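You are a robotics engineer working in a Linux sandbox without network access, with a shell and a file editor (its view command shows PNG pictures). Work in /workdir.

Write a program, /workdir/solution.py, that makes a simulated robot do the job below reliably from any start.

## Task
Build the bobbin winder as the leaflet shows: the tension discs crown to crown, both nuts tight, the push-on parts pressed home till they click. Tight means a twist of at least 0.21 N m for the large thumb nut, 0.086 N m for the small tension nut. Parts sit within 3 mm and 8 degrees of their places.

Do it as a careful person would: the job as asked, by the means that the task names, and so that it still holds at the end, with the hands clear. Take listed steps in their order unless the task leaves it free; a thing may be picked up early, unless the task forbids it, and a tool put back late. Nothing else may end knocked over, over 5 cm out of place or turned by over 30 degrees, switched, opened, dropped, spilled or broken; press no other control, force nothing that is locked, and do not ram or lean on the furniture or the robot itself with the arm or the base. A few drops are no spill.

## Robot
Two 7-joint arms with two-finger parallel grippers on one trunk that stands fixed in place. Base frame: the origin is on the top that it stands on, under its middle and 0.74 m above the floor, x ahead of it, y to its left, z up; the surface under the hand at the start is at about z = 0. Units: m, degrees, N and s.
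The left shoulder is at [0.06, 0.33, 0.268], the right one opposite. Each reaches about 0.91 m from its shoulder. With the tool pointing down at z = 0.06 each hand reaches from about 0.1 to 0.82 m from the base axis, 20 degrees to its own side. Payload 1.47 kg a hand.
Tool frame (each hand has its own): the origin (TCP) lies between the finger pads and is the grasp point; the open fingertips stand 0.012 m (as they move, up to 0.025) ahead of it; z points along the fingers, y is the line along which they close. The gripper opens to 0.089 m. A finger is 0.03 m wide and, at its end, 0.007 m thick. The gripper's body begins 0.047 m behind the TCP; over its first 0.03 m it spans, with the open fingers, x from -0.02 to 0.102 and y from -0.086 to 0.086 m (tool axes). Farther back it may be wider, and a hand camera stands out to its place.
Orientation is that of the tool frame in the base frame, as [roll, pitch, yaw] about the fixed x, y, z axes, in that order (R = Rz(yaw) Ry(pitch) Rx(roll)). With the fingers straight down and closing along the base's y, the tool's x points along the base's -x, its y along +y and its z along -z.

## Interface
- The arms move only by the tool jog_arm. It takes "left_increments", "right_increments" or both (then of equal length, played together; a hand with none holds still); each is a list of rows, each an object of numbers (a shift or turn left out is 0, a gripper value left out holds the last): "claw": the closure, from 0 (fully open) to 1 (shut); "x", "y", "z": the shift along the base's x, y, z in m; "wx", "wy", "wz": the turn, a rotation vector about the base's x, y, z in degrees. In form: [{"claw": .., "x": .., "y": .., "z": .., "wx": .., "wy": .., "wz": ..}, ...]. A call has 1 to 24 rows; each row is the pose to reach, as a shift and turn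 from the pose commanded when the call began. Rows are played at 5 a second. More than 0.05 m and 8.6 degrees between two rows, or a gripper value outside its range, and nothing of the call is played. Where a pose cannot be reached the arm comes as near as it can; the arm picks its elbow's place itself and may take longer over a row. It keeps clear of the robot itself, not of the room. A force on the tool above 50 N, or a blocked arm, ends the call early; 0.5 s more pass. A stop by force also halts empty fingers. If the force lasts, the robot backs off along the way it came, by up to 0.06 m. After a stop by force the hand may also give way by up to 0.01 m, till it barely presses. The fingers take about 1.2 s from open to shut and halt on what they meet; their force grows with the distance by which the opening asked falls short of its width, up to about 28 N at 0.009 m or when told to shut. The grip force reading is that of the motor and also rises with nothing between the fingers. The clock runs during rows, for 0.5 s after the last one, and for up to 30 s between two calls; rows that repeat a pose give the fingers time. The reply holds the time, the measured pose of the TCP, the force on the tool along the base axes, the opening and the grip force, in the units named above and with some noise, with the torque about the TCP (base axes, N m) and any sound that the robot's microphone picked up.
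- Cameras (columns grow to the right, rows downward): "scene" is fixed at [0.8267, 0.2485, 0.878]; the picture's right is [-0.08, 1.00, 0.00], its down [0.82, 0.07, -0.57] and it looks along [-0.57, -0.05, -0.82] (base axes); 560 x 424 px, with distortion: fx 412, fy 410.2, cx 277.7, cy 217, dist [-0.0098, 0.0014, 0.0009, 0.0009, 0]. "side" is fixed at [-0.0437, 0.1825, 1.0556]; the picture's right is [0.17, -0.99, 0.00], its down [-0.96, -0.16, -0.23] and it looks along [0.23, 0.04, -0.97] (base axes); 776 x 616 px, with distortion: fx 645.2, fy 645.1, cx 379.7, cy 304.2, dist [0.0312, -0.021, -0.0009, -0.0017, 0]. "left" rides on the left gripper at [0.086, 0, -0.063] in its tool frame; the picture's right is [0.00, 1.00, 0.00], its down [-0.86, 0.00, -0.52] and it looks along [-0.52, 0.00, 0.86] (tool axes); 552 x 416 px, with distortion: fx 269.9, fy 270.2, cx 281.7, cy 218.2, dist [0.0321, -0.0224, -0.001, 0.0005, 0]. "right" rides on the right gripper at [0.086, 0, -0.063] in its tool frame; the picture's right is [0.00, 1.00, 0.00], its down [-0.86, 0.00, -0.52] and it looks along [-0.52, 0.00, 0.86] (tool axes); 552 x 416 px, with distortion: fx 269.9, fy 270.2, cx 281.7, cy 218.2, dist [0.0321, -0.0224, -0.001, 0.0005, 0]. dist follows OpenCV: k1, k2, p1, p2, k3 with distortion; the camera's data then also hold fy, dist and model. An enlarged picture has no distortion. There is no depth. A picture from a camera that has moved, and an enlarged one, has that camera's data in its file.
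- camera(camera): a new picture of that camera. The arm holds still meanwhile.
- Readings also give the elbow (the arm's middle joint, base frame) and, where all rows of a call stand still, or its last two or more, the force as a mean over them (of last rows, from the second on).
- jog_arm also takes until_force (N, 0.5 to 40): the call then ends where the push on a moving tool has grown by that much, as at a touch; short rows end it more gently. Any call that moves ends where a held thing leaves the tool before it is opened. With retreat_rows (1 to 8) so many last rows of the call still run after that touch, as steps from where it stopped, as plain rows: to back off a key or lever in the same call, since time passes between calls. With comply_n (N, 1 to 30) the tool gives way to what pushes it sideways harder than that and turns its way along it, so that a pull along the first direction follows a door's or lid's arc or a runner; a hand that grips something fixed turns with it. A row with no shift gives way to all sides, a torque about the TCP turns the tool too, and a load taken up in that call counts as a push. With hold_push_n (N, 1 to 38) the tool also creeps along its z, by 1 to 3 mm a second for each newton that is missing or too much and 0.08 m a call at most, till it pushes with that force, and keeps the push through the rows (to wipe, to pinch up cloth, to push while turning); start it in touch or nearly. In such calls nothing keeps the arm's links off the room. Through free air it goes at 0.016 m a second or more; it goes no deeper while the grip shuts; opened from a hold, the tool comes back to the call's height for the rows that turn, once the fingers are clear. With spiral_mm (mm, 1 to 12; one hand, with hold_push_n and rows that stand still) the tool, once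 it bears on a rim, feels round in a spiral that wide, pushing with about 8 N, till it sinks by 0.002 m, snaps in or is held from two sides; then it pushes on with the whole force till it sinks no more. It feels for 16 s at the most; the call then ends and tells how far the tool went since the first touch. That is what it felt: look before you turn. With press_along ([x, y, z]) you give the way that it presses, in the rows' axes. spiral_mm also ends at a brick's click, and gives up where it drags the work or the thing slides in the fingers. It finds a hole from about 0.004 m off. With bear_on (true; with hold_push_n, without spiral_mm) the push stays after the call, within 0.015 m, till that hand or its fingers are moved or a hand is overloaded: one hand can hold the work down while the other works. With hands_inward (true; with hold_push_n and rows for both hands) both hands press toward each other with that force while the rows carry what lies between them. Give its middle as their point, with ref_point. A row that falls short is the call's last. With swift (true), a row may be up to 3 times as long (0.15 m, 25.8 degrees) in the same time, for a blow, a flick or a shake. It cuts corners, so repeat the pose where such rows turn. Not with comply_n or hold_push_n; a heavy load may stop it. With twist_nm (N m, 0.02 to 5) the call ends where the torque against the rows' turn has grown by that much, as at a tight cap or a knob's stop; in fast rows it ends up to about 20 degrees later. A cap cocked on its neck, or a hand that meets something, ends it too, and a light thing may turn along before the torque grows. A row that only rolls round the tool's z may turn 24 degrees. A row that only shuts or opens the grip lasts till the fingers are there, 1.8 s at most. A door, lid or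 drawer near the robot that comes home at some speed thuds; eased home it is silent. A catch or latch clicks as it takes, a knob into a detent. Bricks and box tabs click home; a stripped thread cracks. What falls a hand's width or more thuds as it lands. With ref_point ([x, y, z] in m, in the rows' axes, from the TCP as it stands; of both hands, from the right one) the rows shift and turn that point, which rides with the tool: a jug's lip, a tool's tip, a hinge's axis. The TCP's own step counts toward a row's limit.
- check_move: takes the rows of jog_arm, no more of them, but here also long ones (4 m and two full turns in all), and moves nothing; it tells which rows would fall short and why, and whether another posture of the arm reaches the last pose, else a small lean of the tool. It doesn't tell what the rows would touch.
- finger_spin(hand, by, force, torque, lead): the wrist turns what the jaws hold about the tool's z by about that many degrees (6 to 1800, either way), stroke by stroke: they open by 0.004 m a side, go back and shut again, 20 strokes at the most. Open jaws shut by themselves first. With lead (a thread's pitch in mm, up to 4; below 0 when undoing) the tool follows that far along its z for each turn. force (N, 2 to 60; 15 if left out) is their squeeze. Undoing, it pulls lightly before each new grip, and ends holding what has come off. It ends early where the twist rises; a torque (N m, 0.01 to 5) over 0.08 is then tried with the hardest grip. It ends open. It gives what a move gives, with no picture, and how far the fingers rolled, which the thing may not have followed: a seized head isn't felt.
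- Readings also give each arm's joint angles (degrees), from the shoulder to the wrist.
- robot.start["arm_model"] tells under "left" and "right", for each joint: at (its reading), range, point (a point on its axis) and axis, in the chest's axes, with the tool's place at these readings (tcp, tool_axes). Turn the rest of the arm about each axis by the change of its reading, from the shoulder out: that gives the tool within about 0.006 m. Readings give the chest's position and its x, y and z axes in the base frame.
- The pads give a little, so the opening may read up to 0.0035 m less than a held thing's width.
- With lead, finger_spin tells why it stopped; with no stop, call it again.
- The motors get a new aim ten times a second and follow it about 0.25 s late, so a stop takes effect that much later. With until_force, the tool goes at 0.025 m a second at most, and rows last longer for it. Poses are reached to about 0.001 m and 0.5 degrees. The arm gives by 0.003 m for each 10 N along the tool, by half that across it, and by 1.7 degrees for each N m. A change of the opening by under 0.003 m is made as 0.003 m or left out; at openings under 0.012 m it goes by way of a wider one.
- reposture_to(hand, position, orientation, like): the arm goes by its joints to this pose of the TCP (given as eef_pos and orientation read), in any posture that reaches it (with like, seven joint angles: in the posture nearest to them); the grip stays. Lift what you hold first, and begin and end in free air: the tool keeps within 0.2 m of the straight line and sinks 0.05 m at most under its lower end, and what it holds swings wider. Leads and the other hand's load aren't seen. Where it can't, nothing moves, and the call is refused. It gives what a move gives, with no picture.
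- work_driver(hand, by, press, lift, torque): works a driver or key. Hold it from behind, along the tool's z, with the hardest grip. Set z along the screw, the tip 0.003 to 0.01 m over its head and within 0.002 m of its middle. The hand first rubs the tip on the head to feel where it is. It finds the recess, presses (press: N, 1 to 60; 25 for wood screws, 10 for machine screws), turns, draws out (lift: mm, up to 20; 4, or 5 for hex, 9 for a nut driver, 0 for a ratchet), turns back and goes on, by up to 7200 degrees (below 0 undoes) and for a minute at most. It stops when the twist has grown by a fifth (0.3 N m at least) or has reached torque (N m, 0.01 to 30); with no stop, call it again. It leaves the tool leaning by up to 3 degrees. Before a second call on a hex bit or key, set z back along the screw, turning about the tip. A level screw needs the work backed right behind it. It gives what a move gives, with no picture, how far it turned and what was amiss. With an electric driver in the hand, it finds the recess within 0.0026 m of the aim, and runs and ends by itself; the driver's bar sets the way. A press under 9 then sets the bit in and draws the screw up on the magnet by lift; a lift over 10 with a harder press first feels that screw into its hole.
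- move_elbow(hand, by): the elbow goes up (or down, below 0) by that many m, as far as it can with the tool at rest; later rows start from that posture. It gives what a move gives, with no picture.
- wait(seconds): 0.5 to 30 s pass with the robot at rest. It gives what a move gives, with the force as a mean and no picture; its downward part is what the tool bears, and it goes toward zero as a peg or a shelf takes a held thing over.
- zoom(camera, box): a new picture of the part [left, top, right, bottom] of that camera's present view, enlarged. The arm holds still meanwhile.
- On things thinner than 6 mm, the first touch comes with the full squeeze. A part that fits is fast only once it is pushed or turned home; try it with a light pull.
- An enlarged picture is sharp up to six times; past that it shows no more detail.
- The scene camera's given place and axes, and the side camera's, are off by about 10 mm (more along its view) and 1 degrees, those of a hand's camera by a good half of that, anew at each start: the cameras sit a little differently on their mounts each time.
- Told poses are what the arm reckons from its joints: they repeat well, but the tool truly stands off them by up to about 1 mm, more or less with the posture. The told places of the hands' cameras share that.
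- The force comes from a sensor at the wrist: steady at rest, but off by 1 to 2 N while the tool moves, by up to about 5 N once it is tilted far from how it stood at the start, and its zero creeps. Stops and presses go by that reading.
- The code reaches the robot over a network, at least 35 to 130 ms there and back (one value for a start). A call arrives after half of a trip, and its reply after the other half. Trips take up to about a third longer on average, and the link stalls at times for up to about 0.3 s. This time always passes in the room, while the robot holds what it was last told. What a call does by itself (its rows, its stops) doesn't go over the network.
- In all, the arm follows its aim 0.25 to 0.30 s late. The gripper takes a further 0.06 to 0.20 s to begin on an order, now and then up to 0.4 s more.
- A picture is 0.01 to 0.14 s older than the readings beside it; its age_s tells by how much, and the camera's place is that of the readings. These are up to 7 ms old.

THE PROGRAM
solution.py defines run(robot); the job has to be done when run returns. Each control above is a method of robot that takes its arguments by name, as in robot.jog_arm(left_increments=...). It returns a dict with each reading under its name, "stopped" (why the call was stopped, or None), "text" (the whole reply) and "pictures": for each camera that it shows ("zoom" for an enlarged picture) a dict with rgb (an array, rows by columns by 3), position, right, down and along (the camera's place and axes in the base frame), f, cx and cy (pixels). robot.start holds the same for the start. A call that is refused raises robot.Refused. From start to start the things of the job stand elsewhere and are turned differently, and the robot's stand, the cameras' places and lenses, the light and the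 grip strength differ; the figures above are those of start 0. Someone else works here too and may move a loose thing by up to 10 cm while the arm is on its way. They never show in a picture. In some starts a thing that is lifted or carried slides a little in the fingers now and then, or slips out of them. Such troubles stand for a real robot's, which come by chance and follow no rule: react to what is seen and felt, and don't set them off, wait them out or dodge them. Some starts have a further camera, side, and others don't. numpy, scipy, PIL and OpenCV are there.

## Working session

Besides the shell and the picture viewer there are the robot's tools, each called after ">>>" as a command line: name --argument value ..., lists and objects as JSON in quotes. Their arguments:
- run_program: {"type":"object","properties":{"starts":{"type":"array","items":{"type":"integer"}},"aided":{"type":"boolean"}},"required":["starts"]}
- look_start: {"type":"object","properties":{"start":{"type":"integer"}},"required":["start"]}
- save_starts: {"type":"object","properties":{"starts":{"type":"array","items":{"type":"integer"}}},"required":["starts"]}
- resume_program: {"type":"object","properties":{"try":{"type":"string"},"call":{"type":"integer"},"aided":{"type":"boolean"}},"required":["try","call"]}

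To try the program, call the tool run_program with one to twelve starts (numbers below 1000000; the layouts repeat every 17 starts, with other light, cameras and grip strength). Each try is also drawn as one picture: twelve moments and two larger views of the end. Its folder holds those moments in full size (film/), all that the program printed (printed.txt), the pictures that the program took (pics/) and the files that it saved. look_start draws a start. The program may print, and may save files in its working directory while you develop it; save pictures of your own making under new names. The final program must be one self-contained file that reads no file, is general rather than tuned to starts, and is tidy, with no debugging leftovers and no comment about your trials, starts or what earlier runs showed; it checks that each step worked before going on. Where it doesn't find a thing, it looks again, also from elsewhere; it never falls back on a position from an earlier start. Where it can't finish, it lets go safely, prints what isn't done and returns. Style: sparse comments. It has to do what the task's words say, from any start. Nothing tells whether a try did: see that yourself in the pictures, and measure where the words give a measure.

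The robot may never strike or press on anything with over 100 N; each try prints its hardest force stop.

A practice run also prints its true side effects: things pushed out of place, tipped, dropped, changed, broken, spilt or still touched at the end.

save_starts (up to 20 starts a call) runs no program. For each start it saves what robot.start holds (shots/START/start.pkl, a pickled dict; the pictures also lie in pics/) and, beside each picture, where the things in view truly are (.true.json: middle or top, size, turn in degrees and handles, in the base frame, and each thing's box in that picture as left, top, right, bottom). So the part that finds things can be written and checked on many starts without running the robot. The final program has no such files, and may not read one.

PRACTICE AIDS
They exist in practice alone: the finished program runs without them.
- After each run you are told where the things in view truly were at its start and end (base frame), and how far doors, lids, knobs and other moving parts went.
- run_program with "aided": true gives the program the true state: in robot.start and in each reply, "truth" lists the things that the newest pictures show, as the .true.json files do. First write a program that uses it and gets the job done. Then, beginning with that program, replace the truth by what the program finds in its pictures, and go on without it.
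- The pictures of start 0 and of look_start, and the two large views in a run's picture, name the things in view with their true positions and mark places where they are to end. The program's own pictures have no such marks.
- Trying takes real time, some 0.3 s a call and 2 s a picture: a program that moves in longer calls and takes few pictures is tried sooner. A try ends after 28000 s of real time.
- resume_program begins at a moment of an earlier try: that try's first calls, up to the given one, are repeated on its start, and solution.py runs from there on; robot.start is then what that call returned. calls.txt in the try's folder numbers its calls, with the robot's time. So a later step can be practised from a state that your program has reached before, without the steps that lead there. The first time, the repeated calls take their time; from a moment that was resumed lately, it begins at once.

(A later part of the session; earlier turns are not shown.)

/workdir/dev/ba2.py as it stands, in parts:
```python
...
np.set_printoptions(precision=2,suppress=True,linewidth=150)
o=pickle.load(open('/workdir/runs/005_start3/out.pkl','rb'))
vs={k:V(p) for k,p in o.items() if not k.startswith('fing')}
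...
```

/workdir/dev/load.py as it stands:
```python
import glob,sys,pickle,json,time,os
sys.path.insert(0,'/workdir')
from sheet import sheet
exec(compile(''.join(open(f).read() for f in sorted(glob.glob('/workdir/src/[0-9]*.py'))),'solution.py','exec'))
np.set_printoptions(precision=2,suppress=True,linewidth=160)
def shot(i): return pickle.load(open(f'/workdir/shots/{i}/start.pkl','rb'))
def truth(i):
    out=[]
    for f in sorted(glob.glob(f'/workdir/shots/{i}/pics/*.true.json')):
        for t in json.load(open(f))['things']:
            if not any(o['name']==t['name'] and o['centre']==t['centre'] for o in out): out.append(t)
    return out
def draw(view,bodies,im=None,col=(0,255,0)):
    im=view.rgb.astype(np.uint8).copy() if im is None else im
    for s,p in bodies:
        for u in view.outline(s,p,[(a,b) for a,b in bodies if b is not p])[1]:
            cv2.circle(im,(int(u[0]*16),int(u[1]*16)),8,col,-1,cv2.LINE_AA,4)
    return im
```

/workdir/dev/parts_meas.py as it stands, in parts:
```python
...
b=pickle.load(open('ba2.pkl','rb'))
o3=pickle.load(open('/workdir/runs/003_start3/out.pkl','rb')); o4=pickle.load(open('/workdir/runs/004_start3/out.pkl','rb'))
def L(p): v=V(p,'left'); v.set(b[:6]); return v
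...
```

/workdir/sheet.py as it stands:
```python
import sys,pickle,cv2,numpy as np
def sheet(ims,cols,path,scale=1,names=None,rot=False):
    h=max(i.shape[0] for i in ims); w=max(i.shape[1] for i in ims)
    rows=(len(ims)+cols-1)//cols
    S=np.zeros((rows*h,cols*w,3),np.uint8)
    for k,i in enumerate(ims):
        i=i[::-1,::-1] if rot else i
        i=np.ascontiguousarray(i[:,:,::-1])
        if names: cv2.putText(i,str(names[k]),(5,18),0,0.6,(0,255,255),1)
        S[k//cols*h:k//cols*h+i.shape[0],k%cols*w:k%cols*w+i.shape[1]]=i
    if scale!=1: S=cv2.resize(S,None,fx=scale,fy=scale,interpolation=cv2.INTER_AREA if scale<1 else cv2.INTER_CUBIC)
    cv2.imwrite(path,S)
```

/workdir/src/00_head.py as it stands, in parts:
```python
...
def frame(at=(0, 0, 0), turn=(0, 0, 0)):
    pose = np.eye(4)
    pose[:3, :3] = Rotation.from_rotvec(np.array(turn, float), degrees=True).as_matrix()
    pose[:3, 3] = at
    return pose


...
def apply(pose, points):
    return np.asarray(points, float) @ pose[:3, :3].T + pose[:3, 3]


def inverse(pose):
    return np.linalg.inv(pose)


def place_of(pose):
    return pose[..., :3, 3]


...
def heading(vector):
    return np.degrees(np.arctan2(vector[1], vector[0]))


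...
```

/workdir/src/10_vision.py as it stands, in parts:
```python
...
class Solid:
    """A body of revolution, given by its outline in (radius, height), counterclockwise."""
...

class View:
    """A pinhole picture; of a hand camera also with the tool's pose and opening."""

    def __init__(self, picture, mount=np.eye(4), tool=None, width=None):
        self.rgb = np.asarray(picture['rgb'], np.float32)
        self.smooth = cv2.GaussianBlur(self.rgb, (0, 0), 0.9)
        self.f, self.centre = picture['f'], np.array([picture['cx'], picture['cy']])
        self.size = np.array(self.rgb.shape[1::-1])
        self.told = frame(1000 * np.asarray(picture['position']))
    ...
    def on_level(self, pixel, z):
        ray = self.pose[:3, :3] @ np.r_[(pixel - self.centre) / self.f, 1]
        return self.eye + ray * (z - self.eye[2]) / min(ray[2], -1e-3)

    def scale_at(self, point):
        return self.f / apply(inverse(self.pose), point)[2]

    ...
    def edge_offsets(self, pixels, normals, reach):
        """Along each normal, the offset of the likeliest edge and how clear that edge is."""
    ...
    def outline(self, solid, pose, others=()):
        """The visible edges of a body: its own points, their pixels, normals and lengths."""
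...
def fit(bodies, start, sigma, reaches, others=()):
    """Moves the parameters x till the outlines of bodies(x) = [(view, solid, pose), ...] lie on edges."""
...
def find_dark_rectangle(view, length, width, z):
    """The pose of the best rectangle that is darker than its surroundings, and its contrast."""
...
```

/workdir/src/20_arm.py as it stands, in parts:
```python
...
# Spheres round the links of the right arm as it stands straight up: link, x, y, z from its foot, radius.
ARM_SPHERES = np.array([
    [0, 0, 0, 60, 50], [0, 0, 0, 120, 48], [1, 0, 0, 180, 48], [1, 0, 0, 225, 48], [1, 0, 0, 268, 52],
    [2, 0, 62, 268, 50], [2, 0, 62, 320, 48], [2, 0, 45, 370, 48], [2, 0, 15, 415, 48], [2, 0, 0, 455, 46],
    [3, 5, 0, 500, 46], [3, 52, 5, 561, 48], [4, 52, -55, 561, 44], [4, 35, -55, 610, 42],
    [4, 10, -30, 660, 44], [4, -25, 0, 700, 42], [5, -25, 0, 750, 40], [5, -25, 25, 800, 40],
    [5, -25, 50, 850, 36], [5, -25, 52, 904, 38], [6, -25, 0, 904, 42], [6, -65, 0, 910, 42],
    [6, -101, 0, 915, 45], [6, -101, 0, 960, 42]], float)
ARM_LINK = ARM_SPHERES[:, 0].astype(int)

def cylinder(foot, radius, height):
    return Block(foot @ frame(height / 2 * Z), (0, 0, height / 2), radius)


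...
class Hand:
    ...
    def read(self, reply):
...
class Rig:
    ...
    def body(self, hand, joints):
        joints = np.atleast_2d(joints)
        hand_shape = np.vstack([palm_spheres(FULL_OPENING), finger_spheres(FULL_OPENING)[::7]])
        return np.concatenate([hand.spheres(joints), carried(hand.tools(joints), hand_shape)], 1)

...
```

View /workdir/v/a.png

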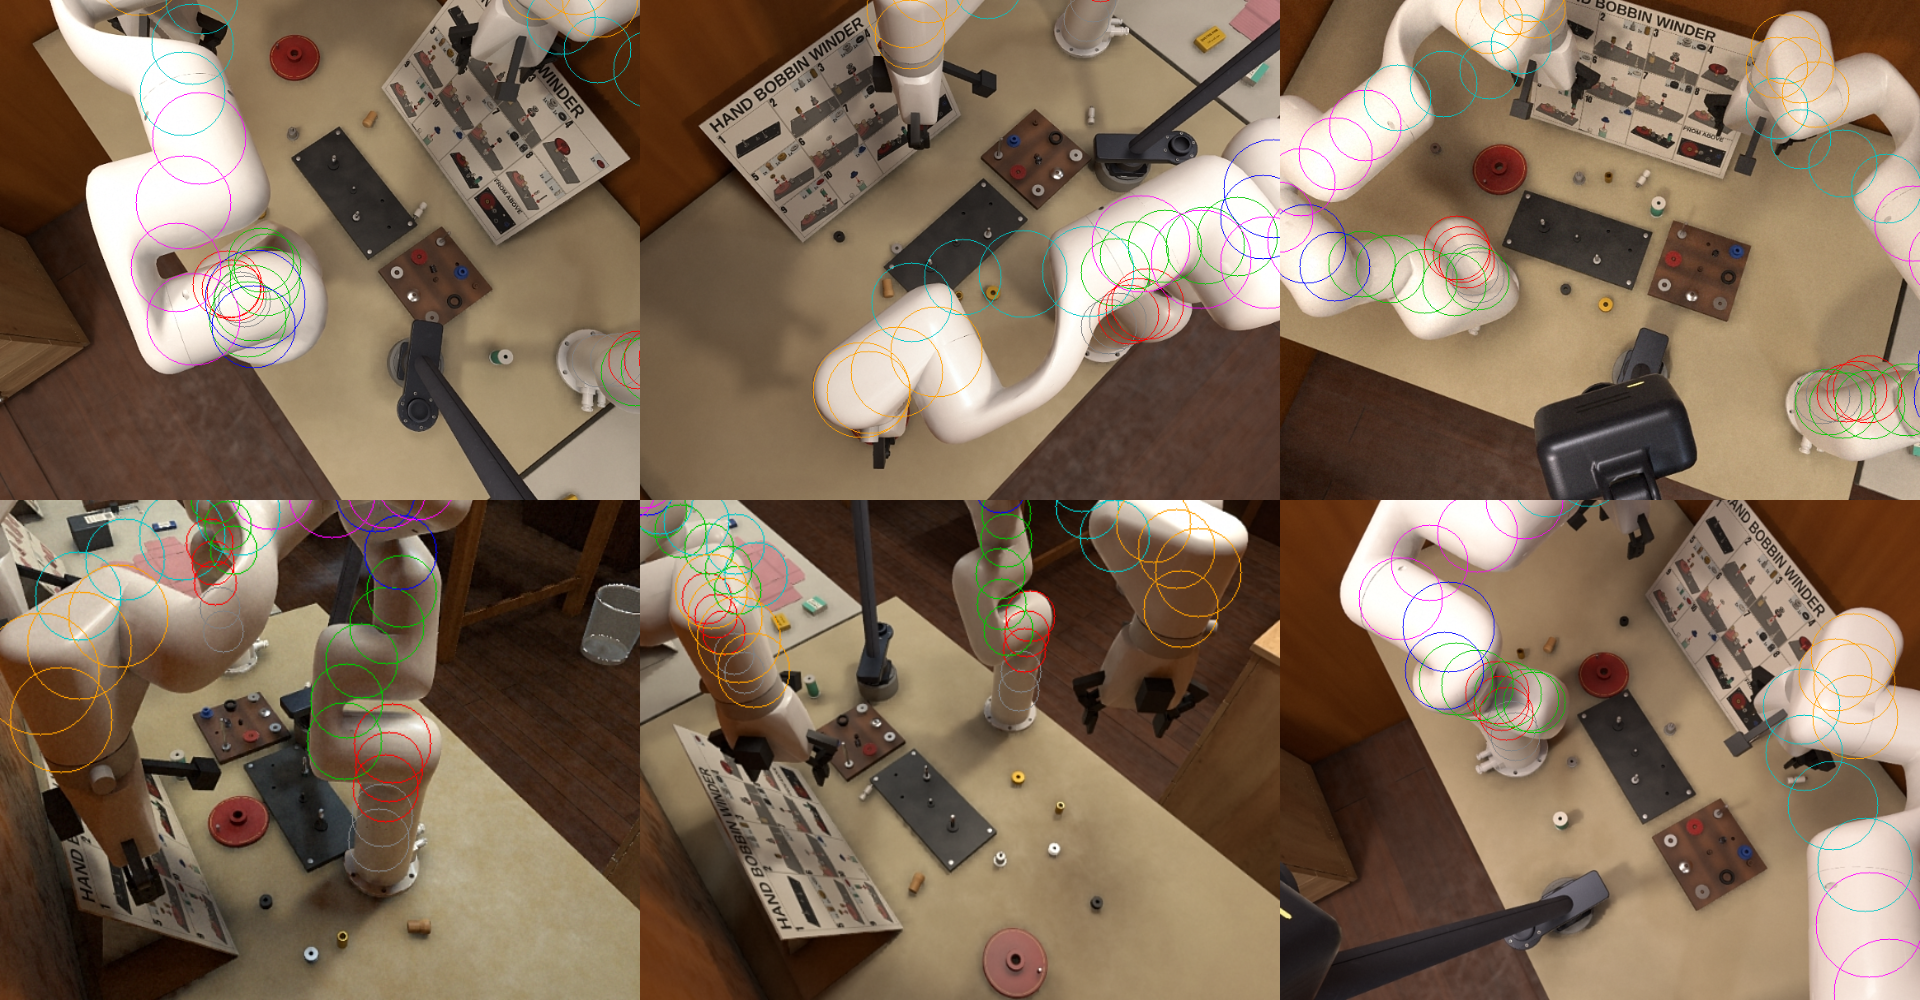

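```bash
cd /workdir && python3 - <<'E'
import re
s=open('src/20_arm.py').read()
a=s.index('ARM_SPHERES = '); b=s.index('ARM_LINK =')
s=s[:a]+'''ARM_SPHERES = np.array([
    [0, 0, 0, 60, 50], [0, 0, 0, 120, 48], [1, 0, 0, 180, 48], [1, 0, 0, 225, 48], [1, 0, -4, 268, 52],
    [2, 0, 66, 268, 50], [2, 0, 66, 320, 46], [2, 0, 66, 375, 48], [2, 0, 0, 380, 50], [2, 0, 0, 445, 46],
    [3, 5, 0, 500, 46], [3, 52, 5, 561, 48], [4, 52, -70, 561, 44], [4, 20, -75, 605, 40],
    [4, -20, -70, 655, 44], [4, -25, 0, 660, 46], [4, -25, 0, 715, 42], [5, -25, 0, 760, 42],
    [5, -25, -35, 800, 38], [5, -25, -65, 850, 34], [5, -25, -62, 904, 42], [6, -25, 0, 904, 42],
    [6, -65, 0, 905, 42], [6, -101, 0, 890, 44], [6, -101, 0, 950, 42]], float)
'''+s[b:]
open('src/20_arm.py','w').write(s)
s=open('src/10_vision.py').read()
s=s.replace('''class View:''','''class Slab:
    """A flat board, with its origin in the middle of its top."""
    radius = 0

    def __init__(self, length, width, height):
        self.half, self.height = np.array([length, width, 0]) / 2, height

    def edges(self, eye):
        found = []
        for out, along in ((X, Y), (-X, Y), (Y, X), (-Y, X)):
            line = out * self.half + np.linspace(-0.92, 0.92, 40)[:, None] * along * self.half
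            facing, length = (eye - line[0]) @ out > 0, along @ self.half / 40
            found.append((line, np.tile(along, (40, 1)), np.full(40, length * (0.3 if facing else 1))))
            if facing:
                found.append((line - self.height * Z, np.tile(along, (40, 1)), np.full(40, length / 2)))
        return [np.concatenate(part) for part in zip(*found)]

    def blocks(self, points, eye):
        return np.zeros(len(points), bool)


class View:''')
open('src/10_vision.py','w').write(s)
E
cat > src/30_kit.py <<'E'


# ---------------------------------------------------------------- the kit

TOP = 12  # height of the plate and of the peg board
PLATE, BOARD = Slab(266, 120, TOP), Slab(165, 165, TOP)
PEG_PITCH, PEG_SHOULDER = 55, 20
LEAFLET_WIDTH, LEAFLET_HEIGHT, LEAFLET_SLOPE = 420, 310, 60
SITES = {'axle': (-70, 0), 'pin': (-0.6, 0), 'post': (52, -32), 'guide hole': (52, 35), 'spool hole': (105, 12)}
CRANK_RADIUS, CRANK_FOOT = 45, 9.2


def ring(bore, radius, height, inner, outer):
    return Solid([(bore, inner), (bore + inner, 0), (radius - outer, 0), (radius, outer), (radius, height - outer),
                  (radius - outer, height), (bore + inner, height), (bore, height - inner)])


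def stud(collar, shoulder, radius, height, chamfer):
    return Solid([(0, 0), (collar, 0), (collar, shoulder - 0.5), (collar - 0.5, shoulder), (radius, shoulder),
                  (radius, height - chamfer), (radius - chamfer, height), (0, height)])


def upside_down(solid):
    return Solid((solid.outline * [1, -1] + [0, solid.height])[::-1])


HOLE = Solid([(0, 0), (3.45, 0), (3.45, 0.02), (0, 0.02)])
SCREW = Solid([(0, 0), (4.5, 0), (4.5, 1), (3.7, 2), (0, 2)])
CRANK_PIN = Solid([(0, 0), (3, 0), (3, 16), (2, 17), (0, 17)])
FIXTURES = {'axle': stud(12, 6, 4, 44, 1.5), 'pin': stud(8, 4, 3, 17.5, 1), 'post': stud(7.5, 12, 3, 46, 1.3),
            'guide hole': HOLE, 'spool hole': HOLE}
SCREWS = [(u, v, 0) for u in (-124.2, 124.2) for v in (-51.1, 51.1)]
DISC = Solid([(3.33, 0), (13, 0), (13, 1.5), (10, 2.63), (7, 3.45), (3.33, 4)])

# grip: the radius that the jaws take, the height at which they take it and the height of their tips.
# seat: the height of the part's foot over the plate's top once it is home.
Part = namedtuple('Part', 'solid tint grip site seat kind')
PARTS = {
    'bush': Part(ring(4.25, 8, 24.3, 1, 1), 'brass', (8, 17, 9), 'axle', 6, 'loose'),
    'spindle': Part(Solid([(0, 0), (12.1, 0), (12.5, 0.4), (12.5, 1.4), (12, 1.9), (9, 1.9), (9, 20.9), (8, 21.9),
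                           (2.9, 21.9), (2.9, 34.9), (1.9, 35.9), (0, 35.9)]), 'steel', (9, 14, 7), 'pin', 4, 'loose'),
    'tyre': Part(ring(9.17, 14, 8, 1, 1.6), 'black', (14, 4.5, 1.5), 'pin', 6, 'push'),
    'bobbin': Part(Solid([(3.1, 0), (10.2, 0), (10.2, 1.2), (4.8, 1.2), (4.8, 10.3), (10.2, 10.3), (10.2, 11.5),
                          (3.5, 11.5), (3.1, 11.1)]), 'steel', (10.2, 6, 0), 'pin', 26, 'push'),
    'wheel': Part(Solid([(8.26, 1), (9.26, 0), (53.5, 0), (55, 1.5), (55, 7.7), (53.5, 9.2), (16, 9.2), (16, 21.6),
                         (15.4, 22.2), (8.76, 22.2), (8.26, 21.7)]), 'red', (16, 17, 11.5), 'axle', 6, 'loose'),
    'washer': Part(ring(4.34, 12.5, 2.4, 0.6, 0.5), 'steel', (12.5, 1.2, -2), 'axle', 30.3, 'loose'),
    'large nut': Part(Solid([(4.3, 0), (9, 0), (9, 3), (14, 3), (14, 14.5), (13.5, 15), (4.9, 15), (4.3, 14.4)]),
                      'brass', (14, 9, 4), 'axle', 32.7, 'nut'),
    'knob': Part(Solid([(0, 0), (8.2, 0), (9, 0.8), (9, 17.5), (10.5, 23), (10.5, 30), (9.7, 32.4), (7.5, 34), (0, 34)]),
                 'wood', (10.5, 26, 18), 'crank', 15.2, 'push'),
    'lower disc': Part(DISC, 'steel', (13, 0.8, -2.5), 'post', 12, 'loose'),
    'upper disc': Part(upside_down(DISC), 'steel', (13, 3.2, 0), 'post', 16, 'loose'),
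    'spring': Part(ring(4.8, 6.3, 14.2, 0.5, 0.5), 'black', (6.3, 9, 3), 'post', 20, 'loose'),
    'small nut': Part(ring(3.3, 10.4, 12, 0.6, 0.5), 'black', (10.4, 7, 2.5), 'post', 34, 'nut'),
    'guide post': Part(Solid([(0, 0), (2, 0), (3, 1), (3, 8), (7, 8), (7, 24), (4.2, 27), (4.2, 29), (7, 32), (7, 39.5),
                              (6.2, 41), (4.5, 42), (0, 42)]), 'white', (7, 30, 17), 'guide hole', -8, 'push'),
    'spool pin': Part(Solid([(0, 0), (2, 0), (3, 1), (3, 8), (9, 8), (9, 15.2), (8.2, 16), (3.25, 16), (3.25, 85),
                             (2.25, 86), (0, 86)]), 'steel', (3.25, 52, 38), 'spool hole', -8, 'push'),
    'felt': Part(ring(3.9, 16, 4, 0.7, 0.5), 'red', (16, 2, -1), 'spool hole', 8, 'loose'),
    'spool': Part(Solid([(3.7, 0), (13.5, 0), (13.5, 4.1), (10.5, 4.1), (12.5, 8), (12.5, 47.5), (10.5, 51.4),
                         (13.5, 51.4), (13.5, 55.5), (3.7, 55.5)]), 'green', (13.5, 48, 36), 'spool hole', 12, 'loose'),
    'stopper': Part(Solid([(3.2, 0), (14, 0), (14, 2.3), (13.5, 2.8), (8, 2.8), (8, 12.3), (7.3, 13), (4, 13),
                           (3.2, 12.2)]), 'blue', (8, 9, 4.5), 'spool hole', 67.5, 'push')}


def on_plate(plate, site, height=0):
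    return plate @ frame((*SITES[site], height))


def plate_bodies(plate):
    return ([(PLATE, plate)] + [(solid, on_plate(plate, site)) for site, solid in FIXTURES.items()]
            + [(SCREW, plate @ frame(at)) for at in SCREWS])


def blocks_of(solid, pose):
    """Upright cylinders that fill a body."""
    levels = np.unique(solid.outline[:, 1])
    radii = [np.flatnonzero(solid.mask[int((a + b) / 2 / solid.GRAIN) + 4]).max(initial=0) * solid.GRAIN + 0.3
             for a, b in zip(levels, levels[1:])]
    runs = []
    for low, high, radius in zip(levels, levels[1:], radii):
        if runs and abs(radius - runs[-1][2]) < 2.5:
            runs[-1] = (runs[-1][0], high, max(radius, runs[-1][2]))
        else:
            runs.append((low, high, radius))
    return [cylinder(pose @ frame(low * Z), radius, high - low) for low, high, radius in runs]
E
cat > dev/t_slab.py <<'E'
from load import *
o=pickle.load(open('/workdir/runs/005_start3/out.pkl','rb')); b=pickle.load(open('ba2.pkl','rb'))
M={'left':frame(b[:3],b[3:6]*0.573),'right':frame(b[6:9],b[9:12]*0.573)}
vs=[View(p,M[p['hand']]) for k,p in o.items() if not k.startswith('fing')]
plate=frame(b[12:15],(-90+b[15]*.573)*Z); print(b[12:16])
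def bodies(x): 
    s=Slab(*x[:3]); return [(v,s,plate@frame((x[3],x[4],0))) for v in vs]
x=np.array([266,120,12,0,0.])
# dims change the points, so scan instead
for v in vs[:10]:
    pts,px,n,w=v.outline(PLATE,plate)
    off,cl=v.edge_offsets(px,n,8)
    sc=v.scale_at(place_of(plate)); out=[]
    for nm,m in (('+u',pts[:,0]>132.9),('-u',pts[:,0]<-132.9),('+v',pts[:,1]>59.9),('-v',pts[:,1]<-59.9)):
        for zz in (0,-12):
            k=m&(pts[:,2]==zz)&(cl>.5)
            if k.sum()>4:
                P=np.array([apply(inverse(plate),v.on_level(a,b[14]+zz)) for a in (px+n*off[:,None])[k]])
                out.append((nm,zz,round(float(np.median(P[:,0 if 'u' in nm else 1])),1)))
    print(out)
o4=pickle.load(open('/workdir/runs/004_start3/out.pkl','rb'))
v=View(o4['tray'],M['right']); p,sc=find_dark_rectangle(v,165,165,12); print(place_of(p),heading(p[:3,0]),sc)
x=fit(lambda x:[(v,BOARD,p@frame((x[0],x[1],0),x[2]*Z))],[0,0,0],[9,9,5],[8,5,3,2]); p=p@frame((x[0],x[1],0),x[2]*Z); print(place_of(p),heading(p[:3,0]))
ims=[draw(vs[i],plate_bodies(plate)) for i in (0,3,5,9)]+[draw(v,[(BOARD,p)])]
sheet(ims,3,'/workdir/v/a.png')
for n,P in PARTS.items(): print(n,[(round(b.rounding,1),round(2*b.half[2],1)) for b in blocks_of(P.solid,np.eye(4))])
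E
cd dev && python3 t_slab.py
```

```text
[314.05 199.59  11.67   0.08]
[('+u', 0, 134.3), ('-u', 0, -134.5), ('+v', 0, 61.3), ('-v', 0, -61.2), ('-v', -12, -62.0)]
[('+u', 0, 135.0), ('-u', 0, -133.8), ('+v', 0, 61.9), ('-v', 0, -61.9)]
[('+u', 0, 134.0), ('-u', 0, -134.6), ('+v', 0, 62.6), ('+v', -12, 61.3), ('-v', 0, -61.1)]
[('+u', 0, 134.3), ('-u', 0, -135.2), ('+v', 0, 61.8), ('-v', 0, -62.1)]
[('+u', 0, 134.0), ('-u', 0, -134.6), ('+v', 0, 62.1), ('+v', -12, 60.5), ('-v', 0, -61.6)]
[('+u', 0, 134.3), ('-u', 0, -135.3), ('+v', 0, 62.6), ('+v', -12, 57.5), ('-v', 0, -61.2)]
[('+u', 0, 134.7), ('-u', 0, -134.9), ('+v', 0, 62.0), ('-v', 0, -62.0)]
[('-u', 0, -134.9), ('+v', 0, 62.5), ('-v', 0, -61.7)]
[('+u', 0, 134.6), ('-u', 0, -134.5), ('+v', 0, 61.2), ('-v', 0, -63.4), ('-v', -12, -61.9)]
[('+u', 0, 133.9), ('-u', 0, -135.2), ('-u', -12, -135.2), ('+v', 0, 62.0), ('-v', 0, -61.7)]
[330.96 -49.38  12.  ] 89.99999999999999 0.6088150143623352
[330.82 -49.95  12.  ] 89.89352076982853
bush [(np.float64(8.2), np.float64(24.3))]
spindle [(np.float64(12.7), np.float64(1.9)), (np.float64(9.2), np.float64(20.0)), (np.float64(3.1), np.float64(14.0))]
tyre [(np.float64(14.2), np.float64(8.0))]
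bobbin [(np.float64(10.4), np.float64(1.2)), (np.float64(5.0), np.float64(9.1)), (np.float64(10.4), np.float64(1.2))]
wheel [(np.float64(55.2), np.float64(9.2)), (np.float64(16.2), np.float64(13.0))]
washer [(np.float64(12.7), np.float64(2.4))]
large nut [(np.float64(9.2), np.float64(3.0)), (np.float64(14.2), np.float64(12.0))]
knob [(np.float64(10.7), np.float64(34.0))]
lower disc [(np.float64(13.2), np.float64(2.6)), (np.float64(8.5), np.float64(0.8)), (np.float64(5.0), np.float64(0.5))]
upper disc [(np.float64(4.6), np.float64(0.5)), (np.float64(8.3), np.float64(0.8)), (np.float64(13.2), np.float64(2.6))]
spring [(np.float64(6.5), np.float64(14.2))]
small nut [(np.float64(10.6), np.float64(12.0))]
guide post [(np.float64(3.2), np.float64(8.0)), (np.float64(7.2), np.float64(19.0)), (np.float64(7.2), np.float64(15.0))]
spool pin [(np.float64(3.2), np.float64(8.0)), (np.float64(9.2), np.float64(8.0)), (np.float64(3.4), np.float64(70.0))]
felt [(np.float64(16.2), np.float64(4.0))]
spool [(np.float64(13.7), np.float64(55.5))]
stopper [(np.float64(14.2), np.float64(2.8)), (np.float64(8.2), np.float64(10.2))]
```

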